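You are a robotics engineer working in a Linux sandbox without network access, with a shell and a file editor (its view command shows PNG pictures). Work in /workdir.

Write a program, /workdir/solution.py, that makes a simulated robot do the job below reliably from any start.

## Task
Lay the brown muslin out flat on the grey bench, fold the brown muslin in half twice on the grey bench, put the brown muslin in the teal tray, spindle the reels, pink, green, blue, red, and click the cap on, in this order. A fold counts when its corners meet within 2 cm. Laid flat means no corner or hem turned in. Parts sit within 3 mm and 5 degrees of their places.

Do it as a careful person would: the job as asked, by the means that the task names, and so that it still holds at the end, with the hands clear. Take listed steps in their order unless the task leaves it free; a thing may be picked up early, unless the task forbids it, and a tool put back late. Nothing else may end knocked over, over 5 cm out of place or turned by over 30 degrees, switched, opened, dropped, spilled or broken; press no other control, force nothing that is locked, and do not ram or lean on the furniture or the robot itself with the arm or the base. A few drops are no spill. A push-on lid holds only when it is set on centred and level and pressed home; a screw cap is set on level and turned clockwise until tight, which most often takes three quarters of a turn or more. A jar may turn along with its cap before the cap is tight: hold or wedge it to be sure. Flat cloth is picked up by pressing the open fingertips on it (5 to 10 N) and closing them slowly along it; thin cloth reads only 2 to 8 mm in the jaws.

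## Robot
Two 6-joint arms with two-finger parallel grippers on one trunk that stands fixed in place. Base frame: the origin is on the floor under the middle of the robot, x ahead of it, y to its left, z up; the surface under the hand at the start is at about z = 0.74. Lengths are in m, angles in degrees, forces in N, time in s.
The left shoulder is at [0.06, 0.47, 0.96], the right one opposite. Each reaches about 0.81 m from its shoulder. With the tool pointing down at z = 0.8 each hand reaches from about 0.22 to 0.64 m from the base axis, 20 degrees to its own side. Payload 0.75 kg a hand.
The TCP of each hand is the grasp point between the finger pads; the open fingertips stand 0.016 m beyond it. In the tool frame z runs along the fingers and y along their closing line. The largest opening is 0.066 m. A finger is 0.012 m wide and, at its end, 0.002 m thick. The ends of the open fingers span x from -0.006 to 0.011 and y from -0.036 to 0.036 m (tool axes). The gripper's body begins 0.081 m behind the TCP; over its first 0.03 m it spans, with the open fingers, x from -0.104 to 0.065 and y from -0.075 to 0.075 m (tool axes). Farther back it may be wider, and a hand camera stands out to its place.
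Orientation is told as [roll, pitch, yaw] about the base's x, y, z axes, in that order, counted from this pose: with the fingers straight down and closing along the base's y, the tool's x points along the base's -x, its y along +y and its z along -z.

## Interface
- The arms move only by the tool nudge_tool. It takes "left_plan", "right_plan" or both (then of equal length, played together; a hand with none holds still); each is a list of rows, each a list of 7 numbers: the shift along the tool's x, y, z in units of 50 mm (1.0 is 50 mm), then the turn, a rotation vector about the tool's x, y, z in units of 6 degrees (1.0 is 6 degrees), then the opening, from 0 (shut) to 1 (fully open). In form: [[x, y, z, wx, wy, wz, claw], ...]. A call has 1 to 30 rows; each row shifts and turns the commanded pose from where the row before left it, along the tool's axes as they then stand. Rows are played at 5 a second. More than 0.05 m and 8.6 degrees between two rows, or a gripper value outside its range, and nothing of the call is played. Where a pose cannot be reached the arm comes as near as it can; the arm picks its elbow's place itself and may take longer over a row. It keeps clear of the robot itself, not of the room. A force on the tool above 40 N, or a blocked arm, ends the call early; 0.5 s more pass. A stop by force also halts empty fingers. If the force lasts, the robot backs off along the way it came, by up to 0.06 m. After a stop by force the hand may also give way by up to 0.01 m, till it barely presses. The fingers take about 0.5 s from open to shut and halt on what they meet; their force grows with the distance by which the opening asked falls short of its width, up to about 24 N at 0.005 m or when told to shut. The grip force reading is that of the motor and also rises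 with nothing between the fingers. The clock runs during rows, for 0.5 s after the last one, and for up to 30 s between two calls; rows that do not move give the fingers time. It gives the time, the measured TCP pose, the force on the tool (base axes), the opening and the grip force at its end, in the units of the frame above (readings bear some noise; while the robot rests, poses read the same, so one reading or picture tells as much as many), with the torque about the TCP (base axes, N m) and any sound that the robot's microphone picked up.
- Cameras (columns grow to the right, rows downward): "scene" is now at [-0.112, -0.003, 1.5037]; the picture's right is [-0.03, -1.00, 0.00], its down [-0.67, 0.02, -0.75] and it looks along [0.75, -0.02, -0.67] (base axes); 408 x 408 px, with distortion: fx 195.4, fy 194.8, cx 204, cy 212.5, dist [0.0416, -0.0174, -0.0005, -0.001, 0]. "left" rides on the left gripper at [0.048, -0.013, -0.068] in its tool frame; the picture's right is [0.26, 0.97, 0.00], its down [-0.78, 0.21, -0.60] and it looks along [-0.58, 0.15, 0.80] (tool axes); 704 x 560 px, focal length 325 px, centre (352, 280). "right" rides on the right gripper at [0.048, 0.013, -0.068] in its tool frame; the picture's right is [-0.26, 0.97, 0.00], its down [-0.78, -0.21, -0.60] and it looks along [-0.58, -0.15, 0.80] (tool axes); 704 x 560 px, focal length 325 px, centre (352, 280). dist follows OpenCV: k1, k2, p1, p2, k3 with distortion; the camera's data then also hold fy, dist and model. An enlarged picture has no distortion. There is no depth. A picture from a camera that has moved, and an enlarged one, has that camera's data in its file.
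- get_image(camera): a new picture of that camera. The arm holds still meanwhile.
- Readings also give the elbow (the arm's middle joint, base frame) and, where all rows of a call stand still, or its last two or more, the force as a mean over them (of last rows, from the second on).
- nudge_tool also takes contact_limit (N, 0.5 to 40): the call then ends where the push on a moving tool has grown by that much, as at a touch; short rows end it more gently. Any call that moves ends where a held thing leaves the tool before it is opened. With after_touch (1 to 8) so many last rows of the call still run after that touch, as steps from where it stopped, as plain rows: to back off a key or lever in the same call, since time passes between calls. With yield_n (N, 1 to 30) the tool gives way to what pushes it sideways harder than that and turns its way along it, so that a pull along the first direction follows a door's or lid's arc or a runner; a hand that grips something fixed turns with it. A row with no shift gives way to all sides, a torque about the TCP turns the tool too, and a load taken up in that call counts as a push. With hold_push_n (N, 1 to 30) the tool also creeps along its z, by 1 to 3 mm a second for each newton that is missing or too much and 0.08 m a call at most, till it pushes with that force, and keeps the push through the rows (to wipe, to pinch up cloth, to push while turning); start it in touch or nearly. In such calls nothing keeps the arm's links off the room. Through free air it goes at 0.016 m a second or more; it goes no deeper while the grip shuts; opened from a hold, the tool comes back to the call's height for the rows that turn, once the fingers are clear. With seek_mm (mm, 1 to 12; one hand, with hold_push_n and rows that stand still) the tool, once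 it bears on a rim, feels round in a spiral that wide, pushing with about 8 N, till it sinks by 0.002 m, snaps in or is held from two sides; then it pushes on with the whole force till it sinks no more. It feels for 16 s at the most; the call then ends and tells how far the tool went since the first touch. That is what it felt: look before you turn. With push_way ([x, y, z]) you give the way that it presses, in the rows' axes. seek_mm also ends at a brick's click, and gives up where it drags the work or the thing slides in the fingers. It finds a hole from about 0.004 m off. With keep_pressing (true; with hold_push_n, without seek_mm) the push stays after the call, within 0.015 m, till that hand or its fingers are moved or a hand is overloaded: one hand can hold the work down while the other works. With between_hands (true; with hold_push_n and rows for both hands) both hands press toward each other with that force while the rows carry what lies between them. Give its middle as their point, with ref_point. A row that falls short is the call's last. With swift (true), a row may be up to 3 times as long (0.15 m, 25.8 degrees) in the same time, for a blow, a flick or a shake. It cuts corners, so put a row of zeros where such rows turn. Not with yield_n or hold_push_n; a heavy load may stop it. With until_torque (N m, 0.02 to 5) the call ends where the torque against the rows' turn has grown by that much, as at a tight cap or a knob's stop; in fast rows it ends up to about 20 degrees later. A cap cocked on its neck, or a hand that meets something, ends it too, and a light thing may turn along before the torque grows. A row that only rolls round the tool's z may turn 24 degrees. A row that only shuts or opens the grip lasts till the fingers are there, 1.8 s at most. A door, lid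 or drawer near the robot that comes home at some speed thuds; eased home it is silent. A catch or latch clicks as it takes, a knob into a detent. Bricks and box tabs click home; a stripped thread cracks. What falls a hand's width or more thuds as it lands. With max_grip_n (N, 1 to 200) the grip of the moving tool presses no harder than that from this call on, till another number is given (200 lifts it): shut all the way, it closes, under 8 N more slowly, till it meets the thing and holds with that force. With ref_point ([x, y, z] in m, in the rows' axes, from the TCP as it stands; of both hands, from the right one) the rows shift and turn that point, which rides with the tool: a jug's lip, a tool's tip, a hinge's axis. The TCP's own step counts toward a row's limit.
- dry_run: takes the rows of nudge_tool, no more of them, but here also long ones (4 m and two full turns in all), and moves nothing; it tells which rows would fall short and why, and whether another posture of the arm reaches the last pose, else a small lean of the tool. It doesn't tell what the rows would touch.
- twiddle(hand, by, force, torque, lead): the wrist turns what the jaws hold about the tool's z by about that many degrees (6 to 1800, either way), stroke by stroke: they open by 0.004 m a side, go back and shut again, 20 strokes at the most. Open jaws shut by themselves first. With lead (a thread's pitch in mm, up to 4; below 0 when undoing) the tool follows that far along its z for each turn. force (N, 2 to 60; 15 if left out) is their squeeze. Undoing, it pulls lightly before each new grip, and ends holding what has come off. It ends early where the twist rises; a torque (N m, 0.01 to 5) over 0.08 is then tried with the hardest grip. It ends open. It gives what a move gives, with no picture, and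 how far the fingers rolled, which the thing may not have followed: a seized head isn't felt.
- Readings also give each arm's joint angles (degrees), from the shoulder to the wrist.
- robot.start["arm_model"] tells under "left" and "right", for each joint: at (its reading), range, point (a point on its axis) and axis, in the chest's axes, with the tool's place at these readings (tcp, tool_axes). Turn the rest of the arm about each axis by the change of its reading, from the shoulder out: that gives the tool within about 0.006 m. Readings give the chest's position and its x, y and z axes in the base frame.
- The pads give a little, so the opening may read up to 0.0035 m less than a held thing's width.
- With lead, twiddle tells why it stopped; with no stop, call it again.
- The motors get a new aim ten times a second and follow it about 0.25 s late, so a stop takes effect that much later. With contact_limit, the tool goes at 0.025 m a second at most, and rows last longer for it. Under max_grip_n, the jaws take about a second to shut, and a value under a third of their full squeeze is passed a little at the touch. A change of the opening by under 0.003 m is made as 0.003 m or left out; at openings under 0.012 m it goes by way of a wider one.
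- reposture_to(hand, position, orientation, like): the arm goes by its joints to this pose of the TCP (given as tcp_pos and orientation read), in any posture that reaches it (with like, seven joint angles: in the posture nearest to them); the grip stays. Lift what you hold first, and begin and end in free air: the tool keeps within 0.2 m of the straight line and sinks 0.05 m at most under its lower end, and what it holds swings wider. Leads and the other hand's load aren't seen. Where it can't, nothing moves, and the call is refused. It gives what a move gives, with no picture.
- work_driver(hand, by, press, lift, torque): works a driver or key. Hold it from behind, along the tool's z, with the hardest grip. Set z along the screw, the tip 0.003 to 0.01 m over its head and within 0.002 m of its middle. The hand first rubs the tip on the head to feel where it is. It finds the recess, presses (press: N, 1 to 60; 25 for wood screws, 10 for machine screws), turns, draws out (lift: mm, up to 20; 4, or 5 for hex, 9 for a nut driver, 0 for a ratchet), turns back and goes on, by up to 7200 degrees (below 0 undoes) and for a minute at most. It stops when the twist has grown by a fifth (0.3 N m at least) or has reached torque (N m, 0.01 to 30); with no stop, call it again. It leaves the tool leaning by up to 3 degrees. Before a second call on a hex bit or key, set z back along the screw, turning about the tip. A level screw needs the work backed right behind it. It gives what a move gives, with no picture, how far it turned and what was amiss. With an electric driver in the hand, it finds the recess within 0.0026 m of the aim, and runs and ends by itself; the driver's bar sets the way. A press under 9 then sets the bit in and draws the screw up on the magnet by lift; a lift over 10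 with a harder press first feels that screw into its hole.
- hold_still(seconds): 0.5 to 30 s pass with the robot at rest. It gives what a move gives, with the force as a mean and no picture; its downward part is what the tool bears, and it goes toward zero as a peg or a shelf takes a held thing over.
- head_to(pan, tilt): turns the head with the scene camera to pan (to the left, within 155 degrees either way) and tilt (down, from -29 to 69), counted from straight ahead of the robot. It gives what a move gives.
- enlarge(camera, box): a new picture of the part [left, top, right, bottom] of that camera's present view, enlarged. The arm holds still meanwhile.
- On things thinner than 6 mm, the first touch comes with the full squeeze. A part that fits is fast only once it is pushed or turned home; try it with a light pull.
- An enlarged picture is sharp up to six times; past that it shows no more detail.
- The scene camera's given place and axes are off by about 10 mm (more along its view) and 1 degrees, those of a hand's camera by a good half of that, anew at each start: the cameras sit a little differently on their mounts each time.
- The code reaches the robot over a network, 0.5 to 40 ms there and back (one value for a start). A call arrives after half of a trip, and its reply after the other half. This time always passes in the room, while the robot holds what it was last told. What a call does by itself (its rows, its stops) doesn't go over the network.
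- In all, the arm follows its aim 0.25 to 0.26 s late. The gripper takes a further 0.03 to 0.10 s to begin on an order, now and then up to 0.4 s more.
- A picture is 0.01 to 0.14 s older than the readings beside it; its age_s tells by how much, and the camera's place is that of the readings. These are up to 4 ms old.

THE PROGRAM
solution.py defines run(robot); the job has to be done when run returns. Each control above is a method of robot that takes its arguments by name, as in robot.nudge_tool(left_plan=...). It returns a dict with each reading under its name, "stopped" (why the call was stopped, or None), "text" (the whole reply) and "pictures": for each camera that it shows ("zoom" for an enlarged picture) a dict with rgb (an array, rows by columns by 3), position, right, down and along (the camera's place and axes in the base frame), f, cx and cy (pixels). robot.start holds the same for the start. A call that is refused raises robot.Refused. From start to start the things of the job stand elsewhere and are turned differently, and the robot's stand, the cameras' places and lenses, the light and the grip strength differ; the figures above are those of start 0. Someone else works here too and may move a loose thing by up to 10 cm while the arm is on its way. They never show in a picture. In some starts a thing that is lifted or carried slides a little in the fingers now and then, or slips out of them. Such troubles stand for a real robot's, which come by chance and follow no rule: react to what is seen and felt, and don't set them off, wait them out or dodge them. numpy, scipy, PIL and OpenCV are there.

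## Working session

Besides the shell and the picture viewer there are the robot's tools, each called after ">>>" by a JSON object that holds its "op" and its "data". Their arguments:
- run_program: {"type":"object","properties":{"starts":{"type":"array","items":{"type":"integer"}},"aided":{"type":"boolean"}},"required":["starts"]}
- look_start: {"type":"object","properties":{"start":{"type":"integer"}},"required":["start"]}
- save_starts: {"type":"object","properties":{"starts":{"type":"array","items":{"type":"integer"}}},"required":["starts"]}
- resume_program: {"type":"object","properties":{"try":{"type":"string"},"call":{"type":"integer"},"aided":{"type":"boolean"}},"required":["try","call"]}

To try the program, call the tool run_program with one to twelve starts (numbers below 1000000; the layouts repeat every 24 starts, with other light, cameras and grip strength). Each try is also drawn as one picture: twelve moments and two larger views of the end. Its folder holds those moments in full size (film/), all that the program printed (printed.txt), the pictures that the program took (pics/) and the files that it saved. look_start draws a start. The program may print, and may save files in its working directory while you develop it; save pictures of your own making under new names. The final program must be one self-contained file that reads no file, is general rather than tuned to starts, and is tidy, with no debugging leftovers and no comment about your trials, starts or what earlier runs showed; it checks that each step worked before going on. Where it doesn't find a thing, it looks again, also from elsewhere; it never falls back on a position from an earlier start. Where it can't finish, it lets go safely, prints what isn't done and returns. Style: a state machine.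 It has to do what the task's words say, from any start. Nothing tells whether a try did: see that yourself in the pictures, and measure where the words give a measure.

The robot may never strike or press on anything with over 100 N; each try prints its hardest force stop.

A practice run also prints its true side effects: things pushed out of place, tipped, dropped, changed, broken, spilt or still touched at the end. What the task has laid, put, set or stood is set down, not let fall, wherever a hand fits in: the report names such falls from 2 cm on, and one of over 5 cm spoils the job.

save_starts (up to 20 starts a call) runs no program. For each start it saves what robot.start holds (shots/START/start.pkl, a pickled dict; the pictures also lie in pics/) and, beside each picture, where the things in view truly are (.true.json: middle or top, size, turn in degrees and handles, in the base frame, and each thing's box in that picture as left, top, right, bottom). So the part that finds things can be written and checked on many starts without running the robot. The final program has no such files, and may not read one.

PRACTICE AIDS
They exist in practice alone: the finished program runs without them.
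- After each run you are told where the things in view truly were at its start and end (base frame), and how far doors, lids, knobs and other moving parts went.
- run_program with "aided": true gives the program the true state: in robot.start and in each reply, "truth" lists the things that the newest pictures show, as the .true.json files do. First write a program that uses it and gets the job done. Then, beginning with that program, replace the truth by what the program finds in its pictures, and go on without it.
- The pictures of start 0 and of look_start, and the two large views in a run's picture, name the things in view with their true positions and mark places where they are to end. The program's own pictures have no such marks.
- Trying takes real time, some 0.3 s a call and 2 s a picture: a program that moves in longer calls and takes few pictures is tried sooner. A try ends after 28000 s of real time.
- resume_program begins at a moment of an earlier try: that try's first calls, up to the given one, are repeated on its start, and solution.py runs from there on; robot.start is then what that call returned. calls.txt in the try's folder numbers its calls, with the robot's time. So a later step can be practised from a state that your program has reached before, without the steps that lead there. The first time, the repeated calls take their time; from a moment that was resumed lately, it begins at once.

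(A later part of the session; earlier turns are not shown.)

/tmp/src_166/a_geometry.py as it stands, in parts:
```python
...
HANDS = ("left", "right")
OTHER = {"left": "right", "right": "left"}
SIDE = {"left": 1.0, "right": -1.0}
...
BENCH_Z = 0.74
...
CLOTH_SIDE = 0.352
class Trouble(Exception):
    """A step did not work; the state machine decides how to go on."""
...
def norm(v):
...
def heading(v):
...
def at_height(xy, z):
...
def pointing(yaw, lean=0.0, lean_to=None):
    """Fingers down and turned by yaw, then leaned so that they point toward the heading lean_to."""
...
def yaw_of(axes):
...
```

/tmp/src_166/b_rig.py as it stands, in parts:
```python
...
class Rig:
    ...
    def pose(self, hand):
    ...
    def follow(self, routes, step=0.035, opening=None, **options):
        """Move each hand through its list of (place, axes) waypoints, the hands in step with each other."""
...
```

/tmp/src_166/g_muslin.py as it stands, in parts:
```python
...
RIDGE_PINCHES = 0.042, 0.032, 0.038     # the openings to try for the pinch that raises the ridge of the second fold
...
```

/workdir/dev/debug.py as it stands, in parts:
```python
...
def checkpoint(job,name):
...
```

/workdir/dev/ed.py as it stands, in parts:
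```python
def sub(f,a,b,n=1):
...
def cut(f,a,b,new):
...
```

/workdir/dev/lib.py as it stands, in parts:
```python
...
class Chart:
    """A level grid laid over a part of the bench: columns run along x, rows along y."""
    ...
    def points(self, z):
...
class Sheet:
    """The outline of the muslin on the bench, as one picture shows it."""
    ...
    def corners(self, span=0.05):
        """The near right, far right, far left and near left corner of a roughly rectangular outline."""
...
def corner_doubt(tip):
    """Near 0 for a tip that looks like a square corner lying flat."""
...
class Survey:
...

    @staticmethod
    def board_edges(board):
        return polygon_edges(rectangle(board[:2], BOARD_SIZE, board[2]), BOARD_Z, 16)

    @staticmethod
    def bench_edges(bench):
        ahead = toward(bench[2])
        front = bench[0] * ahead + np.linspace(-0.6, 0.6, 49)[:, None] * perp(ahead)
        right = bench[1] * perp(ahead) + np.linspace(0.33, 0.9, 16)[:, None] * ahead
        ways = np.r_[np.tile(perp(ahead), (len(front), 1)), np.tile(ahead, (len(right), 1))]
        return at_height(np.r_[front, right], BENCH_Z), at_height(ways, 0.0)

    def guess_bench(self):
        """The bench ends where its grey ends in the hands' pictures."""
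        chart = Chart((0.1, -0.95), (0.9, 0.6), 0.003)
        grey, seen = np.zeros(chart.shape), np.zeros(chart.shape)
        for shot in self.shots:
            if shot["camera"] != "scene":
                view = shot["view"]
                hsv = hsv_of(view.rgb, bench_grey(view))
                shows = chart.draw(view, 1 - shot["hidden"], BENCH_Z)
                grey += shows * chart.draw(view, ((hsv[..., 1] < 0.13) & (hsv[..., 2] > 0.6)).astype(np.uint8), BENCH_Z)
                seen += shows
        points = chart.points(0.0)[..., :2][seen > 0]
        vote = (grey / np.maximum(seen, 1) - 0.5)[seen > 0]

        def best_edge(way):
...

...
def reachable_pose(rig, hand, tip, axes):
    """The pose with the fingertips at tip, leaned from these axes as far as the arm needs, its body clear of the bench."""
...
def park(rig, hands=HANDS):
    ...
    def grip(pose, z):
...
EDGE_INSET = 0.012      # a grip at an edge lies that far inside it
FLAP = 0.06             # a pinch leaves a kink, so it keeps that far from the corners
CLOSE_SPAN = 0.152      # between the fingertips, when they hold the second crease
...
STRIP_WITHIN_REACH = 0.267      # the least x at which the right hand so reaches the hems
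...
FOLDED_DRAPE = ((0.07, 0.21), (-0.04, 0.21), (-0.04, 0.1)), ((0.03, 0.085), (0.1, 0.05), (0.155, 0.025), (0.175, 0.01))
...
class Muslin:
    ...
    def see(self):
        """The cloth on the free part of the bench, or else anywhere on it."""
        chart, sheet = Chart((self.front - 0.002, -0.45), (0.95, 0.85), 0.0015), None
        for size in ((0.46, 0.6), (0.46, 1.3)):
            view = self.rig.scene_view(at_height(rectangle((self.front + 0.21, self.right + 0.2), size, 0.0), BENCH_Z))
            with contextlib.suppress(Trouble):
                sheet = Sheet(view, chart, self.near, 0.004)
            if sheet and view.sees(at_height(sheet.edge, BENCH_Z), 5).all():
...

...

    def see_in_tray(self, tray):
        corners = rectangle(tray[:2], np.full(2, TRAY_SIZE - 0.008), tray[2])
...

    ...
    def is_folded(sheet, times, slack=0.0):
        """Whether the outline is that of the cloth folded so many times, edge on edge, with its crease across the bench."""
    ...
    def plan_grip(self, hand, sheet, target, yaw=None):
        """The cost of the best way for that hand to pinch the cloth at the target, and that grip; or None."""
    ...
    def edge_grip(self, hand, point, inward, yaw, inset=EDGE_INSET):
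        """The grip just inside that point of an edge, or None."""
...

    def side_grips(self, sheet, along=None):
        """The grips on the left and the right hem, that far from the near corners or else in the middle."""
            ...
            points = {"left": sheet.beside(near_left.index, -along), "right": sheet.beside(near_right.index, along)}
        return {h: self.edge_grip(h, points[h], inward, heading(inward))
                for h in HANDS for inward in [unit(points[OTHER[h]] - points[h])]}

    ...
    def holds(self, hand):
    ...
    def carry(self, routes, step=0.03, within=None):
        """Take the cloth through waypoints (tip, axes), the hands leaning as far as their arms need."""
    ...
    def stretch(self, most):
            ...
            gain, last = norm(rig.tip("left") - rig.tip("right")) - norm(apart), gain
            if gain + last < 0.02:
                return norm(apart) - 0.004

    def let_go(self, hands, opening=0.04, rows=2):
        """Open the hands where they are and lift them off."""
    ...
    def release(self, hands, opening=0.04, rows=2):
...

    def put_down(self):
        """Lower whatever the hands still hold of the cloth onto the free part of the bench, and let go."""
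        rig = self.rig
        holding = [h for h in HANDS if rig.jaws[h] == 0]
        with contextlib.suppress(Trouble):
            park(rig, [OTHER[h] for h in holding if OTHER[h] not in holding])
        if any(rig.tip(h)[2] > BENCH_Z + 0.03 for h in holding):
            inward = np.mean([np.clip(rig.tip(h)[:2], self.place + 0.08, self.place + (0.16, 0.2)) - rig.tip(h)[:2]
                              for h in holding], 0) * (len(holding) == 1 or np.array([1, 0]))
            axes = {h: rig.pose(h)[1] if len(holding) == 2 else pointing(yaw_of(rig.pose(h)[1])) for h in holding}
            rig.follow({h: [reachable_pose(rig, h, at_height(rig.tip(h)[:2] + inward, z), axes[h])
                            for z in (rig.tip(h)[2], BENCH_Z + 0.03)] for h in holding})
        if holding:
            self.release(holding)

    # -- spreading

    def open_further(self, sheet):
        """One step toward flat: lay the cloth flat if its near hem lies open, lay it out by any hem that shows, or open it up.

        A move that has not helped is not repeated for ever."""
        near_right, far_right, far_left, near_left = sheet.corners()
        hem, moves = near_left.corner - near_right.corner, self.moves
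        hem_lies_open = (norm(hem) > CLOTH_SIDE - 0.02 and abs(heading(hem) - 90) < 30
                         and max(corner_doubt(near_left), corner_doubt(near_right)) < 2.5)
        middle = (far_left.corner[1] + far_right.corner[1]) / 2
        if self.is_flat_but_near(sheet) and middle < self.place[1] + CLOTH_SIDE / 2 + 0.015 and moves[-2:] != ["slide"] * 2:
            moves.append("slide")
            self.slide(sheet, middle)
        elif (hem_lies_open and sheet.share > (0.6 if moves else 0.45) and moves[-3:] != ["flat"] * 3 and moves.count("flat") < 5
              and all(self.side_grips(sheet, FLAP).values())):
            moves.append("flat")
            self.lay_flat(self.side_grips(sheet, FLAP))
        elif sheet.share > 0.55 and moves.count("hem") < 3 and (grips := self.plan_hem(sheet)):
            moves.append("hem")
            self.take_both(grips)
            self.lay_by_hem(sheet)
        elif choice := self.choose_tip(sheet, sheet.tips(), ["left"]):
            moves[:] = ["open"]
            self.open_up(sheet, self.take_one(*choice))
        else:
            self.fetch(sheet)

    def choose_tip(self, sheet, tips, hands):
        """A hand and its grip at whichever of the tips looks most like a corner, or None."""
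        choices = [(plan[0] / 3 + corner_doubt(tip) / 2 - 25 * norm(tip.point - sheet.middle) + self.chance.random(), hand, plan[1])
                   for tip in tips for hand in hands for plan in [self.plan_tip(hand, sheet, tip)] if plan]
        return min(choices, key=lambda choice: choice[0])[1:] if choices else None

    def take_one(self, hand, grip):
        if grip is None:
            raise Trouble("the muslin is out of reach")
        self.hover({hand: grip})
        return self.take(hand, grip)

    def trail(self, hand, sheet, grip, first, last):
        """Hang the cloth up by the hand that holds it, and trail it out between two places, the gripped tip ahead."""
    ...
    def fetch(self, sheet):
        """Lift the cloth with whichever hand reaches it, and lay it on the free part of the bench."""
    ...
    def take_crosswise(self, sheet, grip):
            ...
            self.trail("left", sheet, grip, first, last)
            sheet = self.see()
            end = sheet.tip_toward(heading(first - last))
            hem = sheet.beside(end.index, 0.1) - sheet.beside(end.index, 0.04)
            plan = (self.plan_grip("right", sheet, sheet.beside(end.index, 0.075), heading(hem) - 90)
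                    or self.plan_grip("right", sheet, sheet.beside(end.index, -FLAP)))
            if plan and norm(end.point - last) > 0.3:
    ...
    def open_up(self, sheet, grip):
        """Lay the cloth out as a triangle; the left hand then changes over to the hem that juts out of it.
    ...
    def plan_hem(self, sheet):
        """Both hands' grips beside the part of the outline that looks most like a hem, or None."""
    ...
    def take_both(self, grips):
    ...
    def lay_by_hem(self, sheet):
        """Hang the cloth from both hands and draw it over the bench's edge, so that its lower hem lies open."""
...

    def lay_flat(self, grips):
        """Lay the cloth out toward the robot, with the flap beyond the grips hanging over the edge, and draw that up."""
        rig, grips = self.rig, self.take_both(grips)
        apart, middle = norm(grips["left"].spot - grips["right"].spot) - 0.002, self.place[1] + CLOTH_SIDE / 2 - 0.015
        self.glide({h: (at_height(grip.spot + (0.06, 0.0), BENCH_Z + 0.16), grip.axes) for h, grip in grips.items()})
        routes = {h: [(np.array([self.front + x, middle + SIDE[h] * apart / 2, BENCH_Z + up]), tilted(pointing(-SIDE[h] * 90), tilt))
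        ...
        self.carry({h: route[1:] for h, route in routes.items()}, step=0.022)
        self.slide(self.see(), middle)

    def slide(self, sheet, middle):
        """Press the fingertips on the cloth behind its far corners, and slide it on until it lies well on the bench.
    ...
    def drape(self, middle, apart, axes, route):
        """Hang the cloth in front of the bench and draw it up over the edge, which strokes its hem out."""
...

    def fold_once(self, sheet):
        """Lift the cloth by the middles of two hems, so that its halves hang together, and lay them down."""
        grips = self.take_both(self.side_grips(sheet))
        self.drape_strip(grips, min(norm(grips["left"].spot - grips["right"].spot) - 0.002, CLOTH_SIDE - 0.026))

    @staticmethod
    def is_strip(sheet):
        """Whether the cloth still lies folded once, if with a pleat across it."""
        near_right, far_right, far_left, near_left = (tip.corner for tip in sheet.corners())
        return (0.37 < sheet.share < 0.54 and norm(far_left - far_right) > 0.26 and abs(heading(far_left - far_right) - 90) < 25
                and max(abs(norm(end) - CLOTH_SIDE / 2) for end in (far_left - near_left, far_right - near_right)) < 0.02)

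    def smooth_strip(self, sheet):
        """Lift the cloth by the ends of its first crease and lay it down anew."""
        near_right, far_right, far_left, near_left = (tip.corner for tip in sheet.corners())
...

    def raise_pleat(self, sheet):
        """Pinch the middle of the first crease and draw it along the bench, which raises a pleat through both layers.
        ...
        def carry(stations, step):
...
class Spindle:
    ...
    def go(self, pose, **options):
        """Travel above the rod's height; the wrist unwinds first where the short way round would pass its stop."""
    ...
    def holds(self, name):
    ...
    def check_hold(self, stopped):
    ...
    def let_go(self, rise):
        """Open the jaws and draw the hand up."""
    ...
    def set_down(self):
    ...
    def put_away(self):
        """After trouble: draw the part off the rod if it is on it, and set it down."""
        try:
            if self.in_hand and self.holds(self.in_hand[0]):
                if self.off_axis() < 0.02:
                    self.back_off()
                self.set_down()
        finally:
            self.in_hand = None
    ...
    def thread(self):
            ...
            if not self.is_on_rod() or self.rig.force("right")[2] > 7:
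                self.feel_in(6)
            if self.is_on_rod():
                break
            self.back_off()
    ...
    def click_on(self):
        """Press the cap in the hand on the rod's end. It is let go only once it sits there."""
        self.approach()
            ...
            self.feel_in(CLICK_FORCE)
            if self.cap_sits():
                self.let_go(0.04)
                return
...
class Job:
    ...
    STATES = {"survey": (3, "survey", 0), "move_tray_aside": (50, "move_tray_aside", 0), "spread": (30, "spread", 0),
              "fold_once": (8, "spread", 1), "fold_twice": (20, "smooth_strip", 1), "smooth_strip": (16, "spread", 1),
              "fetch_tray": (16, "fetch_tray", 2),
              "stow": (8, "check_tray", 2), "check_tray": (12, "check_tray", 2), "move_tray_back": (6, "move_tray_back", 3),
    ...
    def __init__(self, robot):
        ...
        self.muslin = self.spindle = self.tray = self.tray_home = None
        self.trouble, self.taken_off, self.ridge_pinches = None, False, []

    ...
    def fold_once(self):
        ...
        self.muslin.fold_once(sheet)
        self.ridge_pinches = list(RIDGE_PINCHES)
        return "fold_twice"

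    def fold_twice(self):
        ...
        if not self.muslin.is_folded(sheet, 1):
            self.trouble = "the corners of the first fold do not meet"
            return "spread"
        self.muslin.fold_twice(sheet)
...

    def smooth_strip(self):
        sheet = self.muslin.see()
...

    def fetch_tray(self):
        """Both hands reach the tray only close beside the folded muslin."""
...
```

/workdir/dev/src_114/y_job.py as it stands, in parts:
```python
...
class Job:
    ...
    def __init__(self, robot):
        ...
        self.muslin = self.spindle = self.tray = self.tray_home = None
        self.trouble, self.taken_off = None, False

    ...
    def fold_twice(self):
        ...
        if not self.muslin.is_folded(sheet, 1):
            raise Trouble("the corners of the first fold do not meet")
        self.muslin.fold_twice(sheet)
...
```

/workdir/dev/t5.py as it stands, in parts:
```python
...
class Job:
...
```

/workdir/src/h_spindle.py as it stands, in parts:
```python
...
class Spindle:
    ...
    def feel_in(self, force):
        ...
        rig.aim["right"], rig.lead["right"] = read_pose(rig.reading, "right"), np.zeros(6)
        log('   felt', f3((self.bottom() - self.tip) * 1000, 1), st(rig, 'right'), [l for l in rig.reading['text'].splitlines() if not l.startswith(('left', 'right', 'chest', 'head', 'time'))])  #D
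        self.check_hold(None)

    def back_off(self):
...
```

View /workdir/view/a.png

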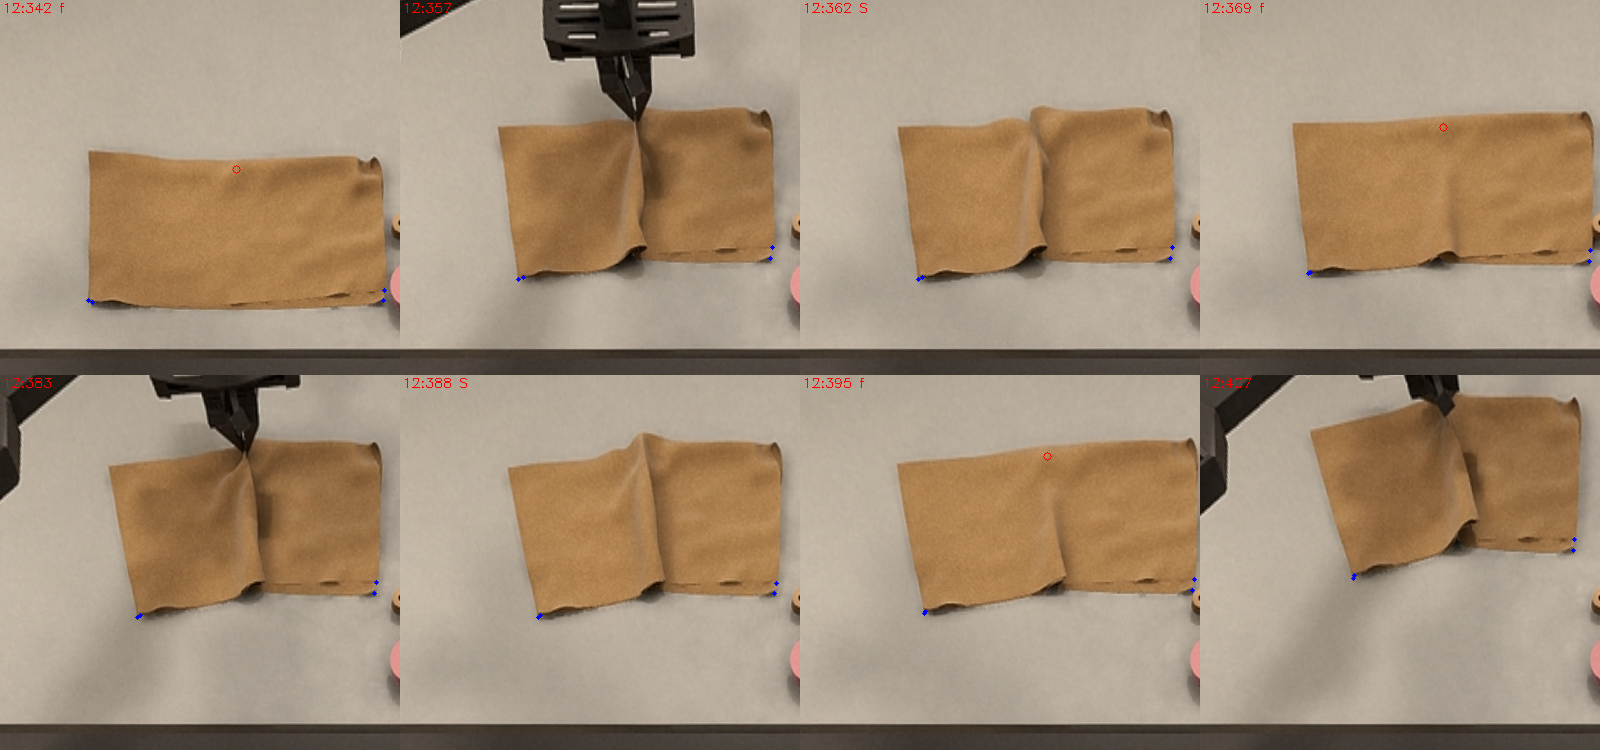

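```bash
cd /workdir; for f in runs/1[45]5_start*/log.txt; do grep -A1 "checkpoint .* overhang" $f | grep share | awk '{printf "%s ", $3}'; done; echo; for f in runs/1[345][0-9]_start*/log.txt; do awk -v n=$(basename $(dirname $f)) '/checkpoint .* stow/{p=1} p&&/lifted w|laid|folded 2|shut|TROUBLE/{l=$0; sub(/ low .*/,"",l); sub(/\[[0-9]+ t.*F\[[^]]*\]/,"",l); s=s"|"l} p&&/folded 2/{print n,s; s=""; p=0}' $f; done | sed 's/  */ /g' | cut -c1-330 | tail -32
```

```text
0.58 0.54 0.54 0.57 0.52 0.54 0.58 0.55 0.55 0.53 0.56 0.58 0.5 0.51 0.54 0.57 0.53 0.57 0.52 0.54 0.56 0.59 0.6 0.54 0.5 0.52 0.54 0.51 0.54 0.57 0.59 0.58 0.58 0.58 0.51 0.52 0.53 0.57 0.58 0.58 0.53 0.57 0.52 0.58 0.57 0.57 0.58 0.52 0.51 0.57 0.56 0.58 0.53 0.55 0.55 0.52 0.54 0.54 0.54 0.55 0.55 0.54 0.39 0.54 0.55 0.54 0.54 0.53 0.54 0.56 0.56 0.57 0.54 0.52 0.54 0.56 0.5 0.52 0.55 0.52 0.54 0.58 0.59 0.44 0.44 0.4 0.56 0.27 0.56 0.61 0.63 0.58 0.59 0.58 
139_start12 | shut w0.0014| shut w0.0| shut w0.0|TROUBLE stow the fingers did not catch all layers| folded 2 [2.0, -9.0, -11.0, 4.0] 1.01
139_start12 | shut w0.0018| shut w0.0| shut w0.0|TROUBLE stow the fingers did not catch all layers| folded 2 [4.0, -3.0, -1.0, 6.0] 1.02
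139_start12 | shut w0.0| shut w0.0021| shut w0.0027|TROUBLE stow the left hand cannot reach [0.29 0.09 0.97]| folded 2 [7.0, -9.0, -6.0, -1.0] 1.02
139_start12 | shut w0.0026| shut w0.0032| lifted w 0.0026 0.003 [-0.027, 0.141, -0.003]|TROUBLE stow the right hand cannot reach [0.41 0.18 0.76]| folded 2 [-76.0, -5.0, -27.0, 40.0] 0.86
145_start1 | shut w0.0028| shut w0.0| shut w0.0108| lifted w 0.0028 0.0108 [-0.007, 0.141, 0.003]| laid [34.0, -80.0, -39.0] [54.0, -88.0, -39.0] [-2.0, 15.0, -4.0]| folded 2 [-4.0, -11.0, -9.0, 37.0] 1.13
145_start12 | shut w0.0022| shut w0.0062| lifted w 0.0022 0.0029 [0.006, 0.119, -0.003]| laid [10.0, 3.0, -1.0] [-5.0, 17.0, -1.0] [3.0, -5.0, -7.0]| folded 2 [2.0, -6.0, -10.0, -2.0] 1.02
145_start14 | shut w0.0024| shut w0.0031| lifted w 0.0024 0.0031 [-0.012, 0.133, -0.003]| laid [-7.0, 6.0, 2.0] [-3.0, 2.0, 0.0] [3.0, 6.0, 4.0]| folded 2 [8.0, -13.0, 1.0, 8.0] 1.02
145_start17 | shut w0.0027| shut w0.0031| lifted w 0.0027 0.0027 [-0.017, 0.135, 0.008]| laid [-0.0, 2.0, 5.0] [-2.0, 1.0, 1.0] [1.0, 0.0, -1.0]| folded 2 [1.0, -7.0, 5.0, 5.0] 1.02
145_start9 | shut w0.0029| shut w0.0026| lifted w 0.0029 0.0026 [-0.011, 0.134, -0.001]| laid [-3.0, -11.0, 0.0] [21.0, -15.0, 8.0] [-4.0, 4.0, 0.0]| folded 2 [5.0, -22.0, 1.0, 8.0] 1.05
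155_start10 | shut w0.0025| shut w0.0| shut w0.0| shut w0.0| shut w0.0|TROUBLE stow the fingers did not catch the crease| folded 2 [-3.0, -2.0, 8.0, -1.0] 1.04
155_start10 | shut w0.0025| shut w0.0025| lifted w 0.0025 0.0022 [0.006, 0.135, -0.001]| laid [-1.0, -3.0, 2.0] [1.0, 4.0, 1.0] [17.0, -12.0, 8.0]| folded 2 [7.0, -9.0, 4.0, 3.0] 1.04
155_start7 | shut w0.0027| shut w0.003| lifted w 0.0027 0.0029 [-0.012, 0.133, 0.003]| laid [-2.0, 2.0, 12.0] [2.0, -2.0, 0.0] [-1.0, 1.0, 9.0]| folded 2 [6.0, -13.0, 2.0, 5.0] 1.02
```

```bash
cd /workdir; sed -n '/checkpoint .* stow 429/,/checkpoint .* check_tray 544/p' runs/155_start10/log.txt | grep -v "^     true" | sed -E 's/ low .*//' | cut -c1-200; export OMP_NUM_THREADS=1; a=$(grep -E " stow 429" runs/155_start10/ck.txt | cut -d' ' -f1); K=shg N=6 python dev/sv.py 155_start10:$a-999
```

```text
== checkpoint 293 stow 429.1
s294 share 0.26 (0.291,-0.112 a87 c0.6 b5.5) (0.474,-0.106 a95 c1.1 b2.6) (0.474,0.066 a90 c0.0 b2.2) (0.289,0.068 a87 c0.7 b3.8)
  pressed edge [0.457, 0.045] yaw 89 [301 t438.9] left tip[0.4571, 0.0471, 0.7439] lean7 F[-1.8, 1.0, 7.2] w0.0294
  shut [303 t442.8] left tip[0.4547, 0.0474, 0.7599] lean8 F[0.8, -0.4, -2.8] w0.0025
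   left [-6.0, 4.0, 2.0] [-4.0, 12.0, 1.0] [-6.0, 4.0, 7.0]
  pressed edge [0.454, -0.091] yaw 90 [310 t447.2] right tip[0.4544, -0.0915, 0.752] lean35 F[0.3, -0.5, 9.4] w0.0333
  shut [312 t451.0] right tip[0.4522, -0.0897, 0.7591] lean36 F[3.1, 1.4, -3.0] w0.0
  pressed edge [0.455, -0.09] yaw 90 [319 t456.6] right tip[0.4558, -0.0907, 0.7516] lean34 F[1.4, 3.8, 9.9] w0.0333
  shut [321 t460.0] right tip[0.4551, -0.0919, 0.7595] lean35 F[5.8, 3.0, -1.2] w0.0
  pressed edge [0.46, -0.091] yaw 90 [327 t464.9] right tip[0.4599, -0.0917, 0.7514] lean35 F[1.9, 2.5, 10.0] w0.033
  shut [329 t468.3] right tip[0.4605, -0.0923, 0.7577] lean35 F[3.1, 2.2, -2.0] w0.0
  pressed edge [0.452, -0.091] yaw 90 [338 t475.4] right tip[0.4523, -0.0903, 0.7528] lean35 F[0.7, 2.5, 10.6] w0.0328
  shut [340 t478.8] right tip[0.4525, -0.0929, 0.7575] lean35 F[4.7, 3.0, -2.3] w0.0
TROUBLE stow the fingers did not catch the crease
== checkpoint 348 check_tray 493.7
  tray [0.328, 0.2, 0.921] true [0.332, 0.201, 0.755]
== checkpoint 350 fetch_tray 493.7
s351 share 0.26 (0.297,-0.101 a90 c0.6 b4.2) (0.471,-0.107 a100 c0.8 b2.4) (0.489,0.066 a92 c1.3 b3.7) (0.305,0.074 a92 c0.7 b2.0)
   folded 2 [-3.0, -2.0, 8.0, -1.0] 1.04
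  tray [0.328, 0.199, 0.842] true [0.332, 0.201, 0.755]
== checkpoint 352 stow 493.7
s353 share 0.26 (0.297,-0.101 a90 c0.6 b4.2) (0.471,-0.107 a100 c0.7 b2.4) (0.489,0.066 a91 c1.3 b3.8) (0.305,0.074 a92 c0.7 b1.8)
  pressed edge [0.473, 0.044] yaw 83 [362 t505.1] left tip[0.473, 0.0453, 0.7434] lean7 F[1.4, -0.8, 9.9] w0.03
  shut [364 t514.9] left tip[0.4717, 0.0434, 0.7623] lean7 F[0.4, -1.2, -2.3] w0.0025
   left [-5.0, 5.0, 2.0] [-3.0, 12.0, 1.0] [-3.0, 4.0, 7.0]
  pressed edge [0.465, -0.093] yaw 83 [371 t519.5] right tip[0.4647, -0.0944, 0.7513] lean33 F[1.4, 2.8, 8.5] w0.0333
  shut [373 t523.5] right tip[0.4637, -0.0933, 0.7622] lean34 F[5.6, 3.1, -2.5] w0.0025
   right [-5.0, 4.0, 2.0] [-4.0, 11.0, 1.0] [12.0, -5.0, 8.0]
== checkpoint 375 gripped3 523.5
   lifted [-14.0, -3.0, 1.0] [-4.0, 4.0, 2.0] [-17.0, -15.0, 27.0]
  lifted w 0.0025 0.0022 [0.006, 0.135, -0.001]
   laid [-1.0, -3.0, 2.0] [1.0, 4.0, 1.0] [17.0, -12.0, 8.0]
== checkpoint 385 check_tray 544.0
```

View /workdir/view/a.png

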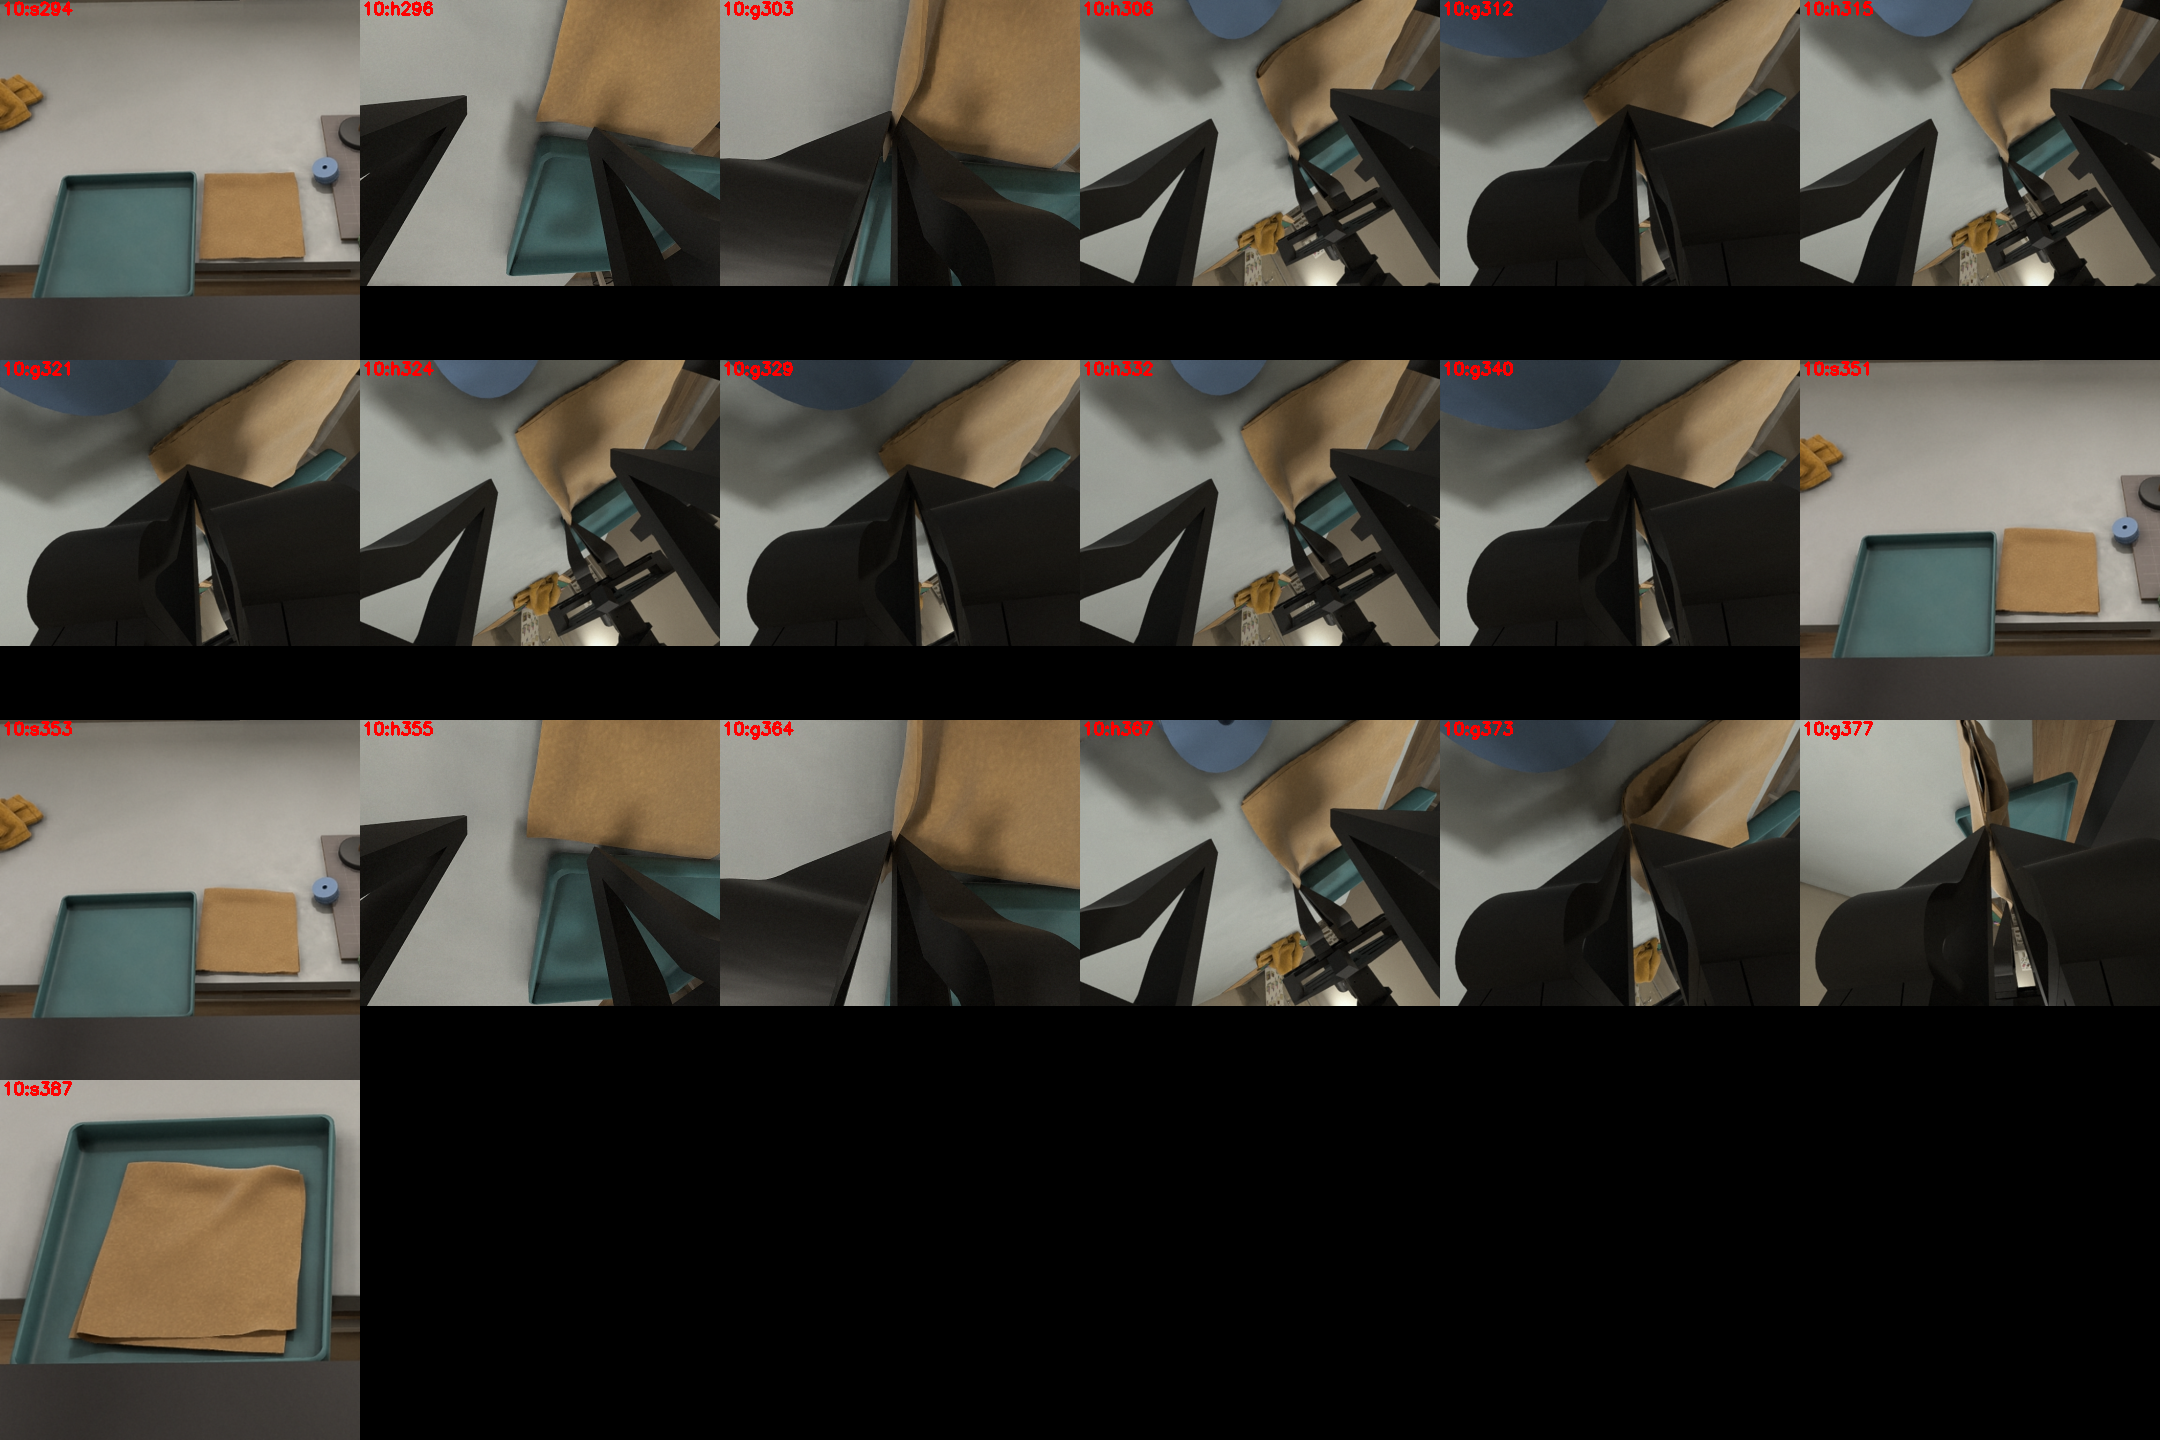

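```bash
cd /workdir; python - <<'E'
exec(open('/workdir/dev/ed.py').read())
# ---- looking
sub(G,'''        chart, sheet = Chart((self.front - 0.002, -0.45), (0.95, 0.85), 0.0015), None
        for size in ((0.46, 0.6), (0.46, 1.3)):''','''        chart, sheet = Chart((self.front - 0.002, -0.45), (0.95, self.right + 0.75), 0.0015), None
        for size, least in (((0.46, 0.6), 0.004), ((0.46, 1.3), 0.002)):''')
sub(G,'sheet = Sheet(view, chart, self.near, 0.004)','sheet = Sheet(view, chart, self.near, least)')
cut(G,'    @staticmethod\n    def is_flat(sheet):','    def see_in_tray(','''    @staticmethod
    def lies_open(tip):
        """Whether a corner is square and whole, rather than turned in."""
        return abs(tip.angle - 90) < 9 and tip.crooked < 0.007 and tip.blunt < 0.0115

    def is_flat(self, sheet):
        tips = sheet.corners(0.15)
        sides = [norm(a.corner - b.corner) for a, b in zip(tips, tips[1:] + tips[:1])]
        return all(map(self.lies_open, tips)) and min(sides) > CLOTH_SIDE - 0.018 and sheet.share > 0.95

    def is_flat_but_near(self, sheet):
        """Whether the cloth lies flat as far as it lies on the bench, but hangs over its edge."""
        _, right, left, _ = sheet.corners(0.12)
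        hem, reach = left.corner - right.corner, (left.corner[0] + right.corner[0]) / 2 - self.front
        return (self.lies_open(left) and self.lies_open(right) and sheet.edge[:, 0].min() <= self.front + 0.003
                and norm(hem) > CLOTH_SIDE - 0.017 and abs(heading(hem) - 90) < 12 and sheet.share > 0.96 * min(reach / CLOTH_SIDE, 1.0)
                and 0.22 < min(left.corner[0], right.corner[0]) - self.front < CLOTH_SIDE + 0.012)

    @staticmethod
    def is_strip(sheet):
        """Whether the cloth lies folded once, if not well or with a pleat across it."""
        near_right, far_right, far_left, near_left = (tip.corner for tip in sheet.corners())
        return (0.37 < sheet.share < 0.58 and norm(far_left - far_right) > 0.26 and abs(heading(far_left - far_right) - 90) < 25
                and max(abs(norm(end) - CLOTH_SIDE / 2) for end in (far_left - near_left, far_right - near_right)) < 0.025)

''')
sub(G,'''    def side_grips(self, sheet, along=None):''','''    def side_grips(self, sheet, along=None, inset=EDGE_INSET):''')
sub(G,'''self.edge_grip(h, points[h], inward, heading(inward))
''','''self.edge_grip(h, points[h], inward, heading(inward), inset)
''')
sub(G,'if gain + last < 0.02:','if gain + last < 0.0225:')
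cut(G,'    def put_down(self):','    # -- spreading','''    def put_down(self):
        """Bring whatever the hands still hold of the cloth well onto the free part of the bench, and let go."""
        rig = self.rig
        holding = [h for h in HANDS if rig.jaws[h] == 0]
        with contextlib.suppress(Trouble):
            park(rig, [OTHER[h] for h in holding if OTHER[h] not in holding])
        if any(rig.tip(h)[2] > BENCH_Z + 0.03 or rig.tip(h)[0] < self.front for h in holding):
            middle = np.mean([rig.tip(h)[:2] for h in holding], 0)
            inward = np.clip(middle, self.place + (0.1, 0.08), self.place + (0.16, 0.2)) - middle
            routes = {}
            for hand in holding:
                tip, axes = rig.tip(hand), rig.pose(hand)[1] if len(holding) == 2 else pointing(yaw_of(rig.pose(hand)[1]))
                routes[hand] = [reachable_pose(rig, hand, at_height(tip[:2] + shift, z), axes) for shift, z in (
                    (inward / 2, max(tip[2], BENCH_Z + 0.3)), (inward, max(tip[2], BENCH_Z + 0.3)), (inward + (0.05, 0.0), BENCH_Z + 0.03))]
            rig.follow(routes)
        if holding:
            self.release(holding)

''')
cut(G,'    def open_further(self, sheet):','    def choose_tip(','''    def open_further(self, sheet):
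        """One step toward flat: lay the cloth flat if its near hem lies open, lay it out by any hem that shows, or open it up.

        A move that has not helped is not repeated for ever. A corner that is turned in opens only when the cloth is turned over."""
        near_right, far_right, far_left, near_left = sheet.corners()
        hem, moves = near_left.corner - near_right.corner, self.moves
        hem_lies_open = (norm(hem) > CLOTH_SIDE - 0.02 and abs(heading(hem) - 90) < 30
                         and max(corner_doubt(near_left), corner_doubt(near_right)) < 2.5)
        corner_turned_in = moves[-1:] not in ([], ["hem"], ["open"]) and sheet.share > 0.96 and not self.is_flat(sheet)
        middle = (far_left.corner[1] + far_right.corner[1]) / 2
        if self.is_flat_but_near(sheet) and middle < self.place[1] + CLOTH_SIDE / 2 + 0.015 and moves[-2:] != ["slide"] * 2:
            moves.append("slide")
            self.slide(sheet, middle)
        elif self.is_strip(sheet) and moves.count("unfold") < 2 and all(self.side_grips(sheet, FLAP, TOP_INSET).values()):
            moves.append("unfold")
            self.lay_flat(self.take_both(self.side_grips(sheet, FLAP, TOP_INSET)), CLOTH_SIDE - 2 * TOP_INSET)
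        elif (hem_lies_open and sheet.share > 0.6 and not corner_turned_in and moves[-2:] != ["flat"] * 2 and moves.count("flat") < 5
              and all(self.side_grips(sheet, FLAP).values())):
            moves.append("flat")
            grips = self.take_both(self.side_grips(sheet, FLAP))
            self.lay_flat(grips, norm(grips["left"].spot - grips["right"].spot))
        elif sheet.share > 0.55 and moves.count("hem") < 3 and (grips := self.plan_hem(sheet)):
            moves.append("hem")
            self.take_both(grips)
            self.lay_by_hem(sheet)
        elif choice := self.choose_top_layer(sheet) or self.choose_tip(sheet, sheet.tips(), ["left"]):
            moves[:] = ["open"]
            self.open_up(sheet, self.take_one(*choice))
        else:
            self.fetch(sheet)

    def choose_top_layer(self, sheet):
        """The left hand and its pinch on the top layer of a cloth that still lies folded twice, or None."""
        if self.moves or not self.is_folded(sheet, 2, slack=0.02):
            return None
        plan = self.plan_grip("left", sheet, sheet.corners()[0].corner + (0.045, 0.035))
        return plan and ("left", plan[1])

''')
sub(G,'''    def lay_flat(self, grips):
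        """Lay the cloth out toward the robot, with the flap beyond the grips hanging over the edge, and draw that up."""
        rig, grips = self.rig, self.take_both(grips)
        apart, middle = norm(grips["left"].spot - grips["right"].spot) - 0.002, self.place[1] + CLOTH_SIDE / 2 - 0.015
''','''    def lay_flat(self, grips, span):
        """Lay the cloth out toward the robot, with the flap beyond the grips hanging over the edge, and draw that up."""
        apart, middle = span - 0.002, self.place[1] + CLOTH_SIDE / 2 - 0.015
''')
sub(G,'''        self.slide(self.see(), middle)
''','''        sheet = self.see()
        if sheet.share < 0.47:
            raise Trouble("the muslin has not opened out")
        self.slide(sheet, middle)
''')
sub(G,'''FLAP = 0.06 ''','''TOP_INSET = 0.025       # and that far where it is to take the top layer alone
FLAP = 0.06 ''')
cut(G,'    def fold_once(self, sheet):','    def raise_pleat(','''    def fold_once(self, sheet):
        """Lift the cloth by the middles of two hems, so that its halves hang together, and lay them down."""
        grips = self.take_both(self.side_grips(sheet))
        apart = min(norm(grips["left"].spot - grips["right"].spot) - 0.002, CLOTH_SIDE - 0.026)
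        checkpoint(JOB[0], 'gripped')  #D
        self.carry({h: [(at_height(grip.spot, BENCH_Z + up), grip.axes) for up in (0.08, 0.2)] for h, grip in grips.items()}, 0.025)
        peek(self.rig, 'lifted')  #D
        hang, draw = FOLDED_DRAPE
        draw += ((draw[-1][0] + max(STRIP_WITHIN_REACH - self.front, 0.001), draw[-1][1]),)
        self.drape(self.right + 0.16, apart, {h: pointing(-SIDE[h] * 90) for h in HANDS}, (hang, draw))
        self.release(HANDS, 0.03, rows=4)
        peek(self.rig, 'once')  #D

''')
# ---- job
sub(Y,'''"fold_once": (8, "spread", 1), "fold_twice": (20, "smooth_strip", 1), "smooth_strip": (16, "spread", 1),
              "fetch_tray": (16, "fetch_tray", 2),''','''"fold_once": (12, "spread", 1), "fold_twice": (12, "spread", 1), "fetch_tray": (16, "fetch_tray", 2),''')
sub(Y,'self.trouble, self.taken_off, self.ridge_pinches = None, False, []','self.trouble, self.taken_off = None, False')
sub(Y,'        self.ridge_pinches = list(RIDGE_PINCHES)\n','')
cut(Y,'    def smooth_strip(self):','    def fetch_tray(','')
sub(Y,'''            self.trouble = "the corners of the first fold do not meet"
            return "spread"''','''            raise Trouble("the corners of the first fold do not meet")''')
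# ---- cap
sub(H,'''if not l.startswith(('left', 'right', 'chest', 'head', 'time'))])  #D
        self.check_hold(None)
''','''if not l.startswith(('left', 'right', 'chest', 'head', 'time'))])  #D
''')
sub(H,'''                self.feel_in(6)
''','''                self.feel_in(6)
                self.check_hold(None)
''')
sub(H,'''        """Press the cap in the hand on the rod's end. It is let go only once it sits there."""''','''        """Press the cap in the hand on the rod's end. It is let go once it sits there, or the fingers have slid down off it."""''')
sub(H,'''            if self.cap_sits():
                self.let_go(0.04)''','''            if not self.holds("cap") or self.cap_sits():
                self.let_go(self.tip[2] + 0.035 - self.rig.tip("right")[2])''')
sub(H,'''        """After trouble: draw the part off the rod if it is on it, and set it down."""
        try:
            if self.in_hand and self.holds(self.in_hand[0]):
                if self.off_axis() < 0.02:
                    self.back_off()
                self.set_down()
''','''        """After trouble: draw the part off the rod if it is on it, and set it down. Empty jaws open wide enough to pass it."""
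        try:
            if self.in_hand and self.holds(self.in_hand[0]):
                if self.off_axis() < 0.02:
                    self.back_off()
                self.set_down()
            elif self.in_hand:
                self.let_go(0.03)
''')
E
grep -n "SPINDLE_HEIGHT\|SPINDLE_FOOT_HEIGHT\|REEL_HEIGHT\|CAP_HEIGHT\|REEL_RADIUS" src/a_geometry.py | head; grep -n "def set_jaws" -A8 src/b_rig.py; grep -h "felt" runs/145_start*/log.txt | grep -i -E "snap" | cut -c1-220
```

```text
42:REEL_RADIUS = {"pink": 0.028, "green": 0.026, "blue": 0.024, "red": 0.022}   # in spindling order
43:REEL_HEIGHT, REEL_BORE = 0.022, 0.0047
44:CAP_RADIUS, CAP_HEIGHT, CAP_BORE = 0.011, 0.017, 0.004
45:SPINDLE_HEIGHT, ROD_RADIUS = 0.112, 0.004
46:SPINDLE_FOOT_HEIGHT, SPINDLE_FOOT_RADIUS = 0.014, 0.042
112:    def set_jaws(self, openings, rows=1, **options):
113-        """Open or shut the jaws in so many rows, while the hands stand still."""
114-        plans = {hand + "_plan": [[0.0] * 6 + [float(np.clip(w / FULL_OPENING, 0, 1))]
115-                                  for w in np.linspace(self.jaws[hand], width, rows + 1)[1:]]
116-                 for hand, width in openings.items()}
117-        self.jaws.update(openings)
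118-        return self.call("nudge_tool", **plans, **options)["stopped"]
119-
120-    def placed(self, camera, picture):
   felt [1.4, 1.0, -4.8] [647 t968.7] right tip[0.5715, -0.2409, 0.8521] lean1 F[0.8, 0.7, 5.0] w0.0195 ['the right tool went since the first touch: [0.0014, 0.0012, -0.0084]', 'heard: snap', 'stopped in row 4 (right han
```

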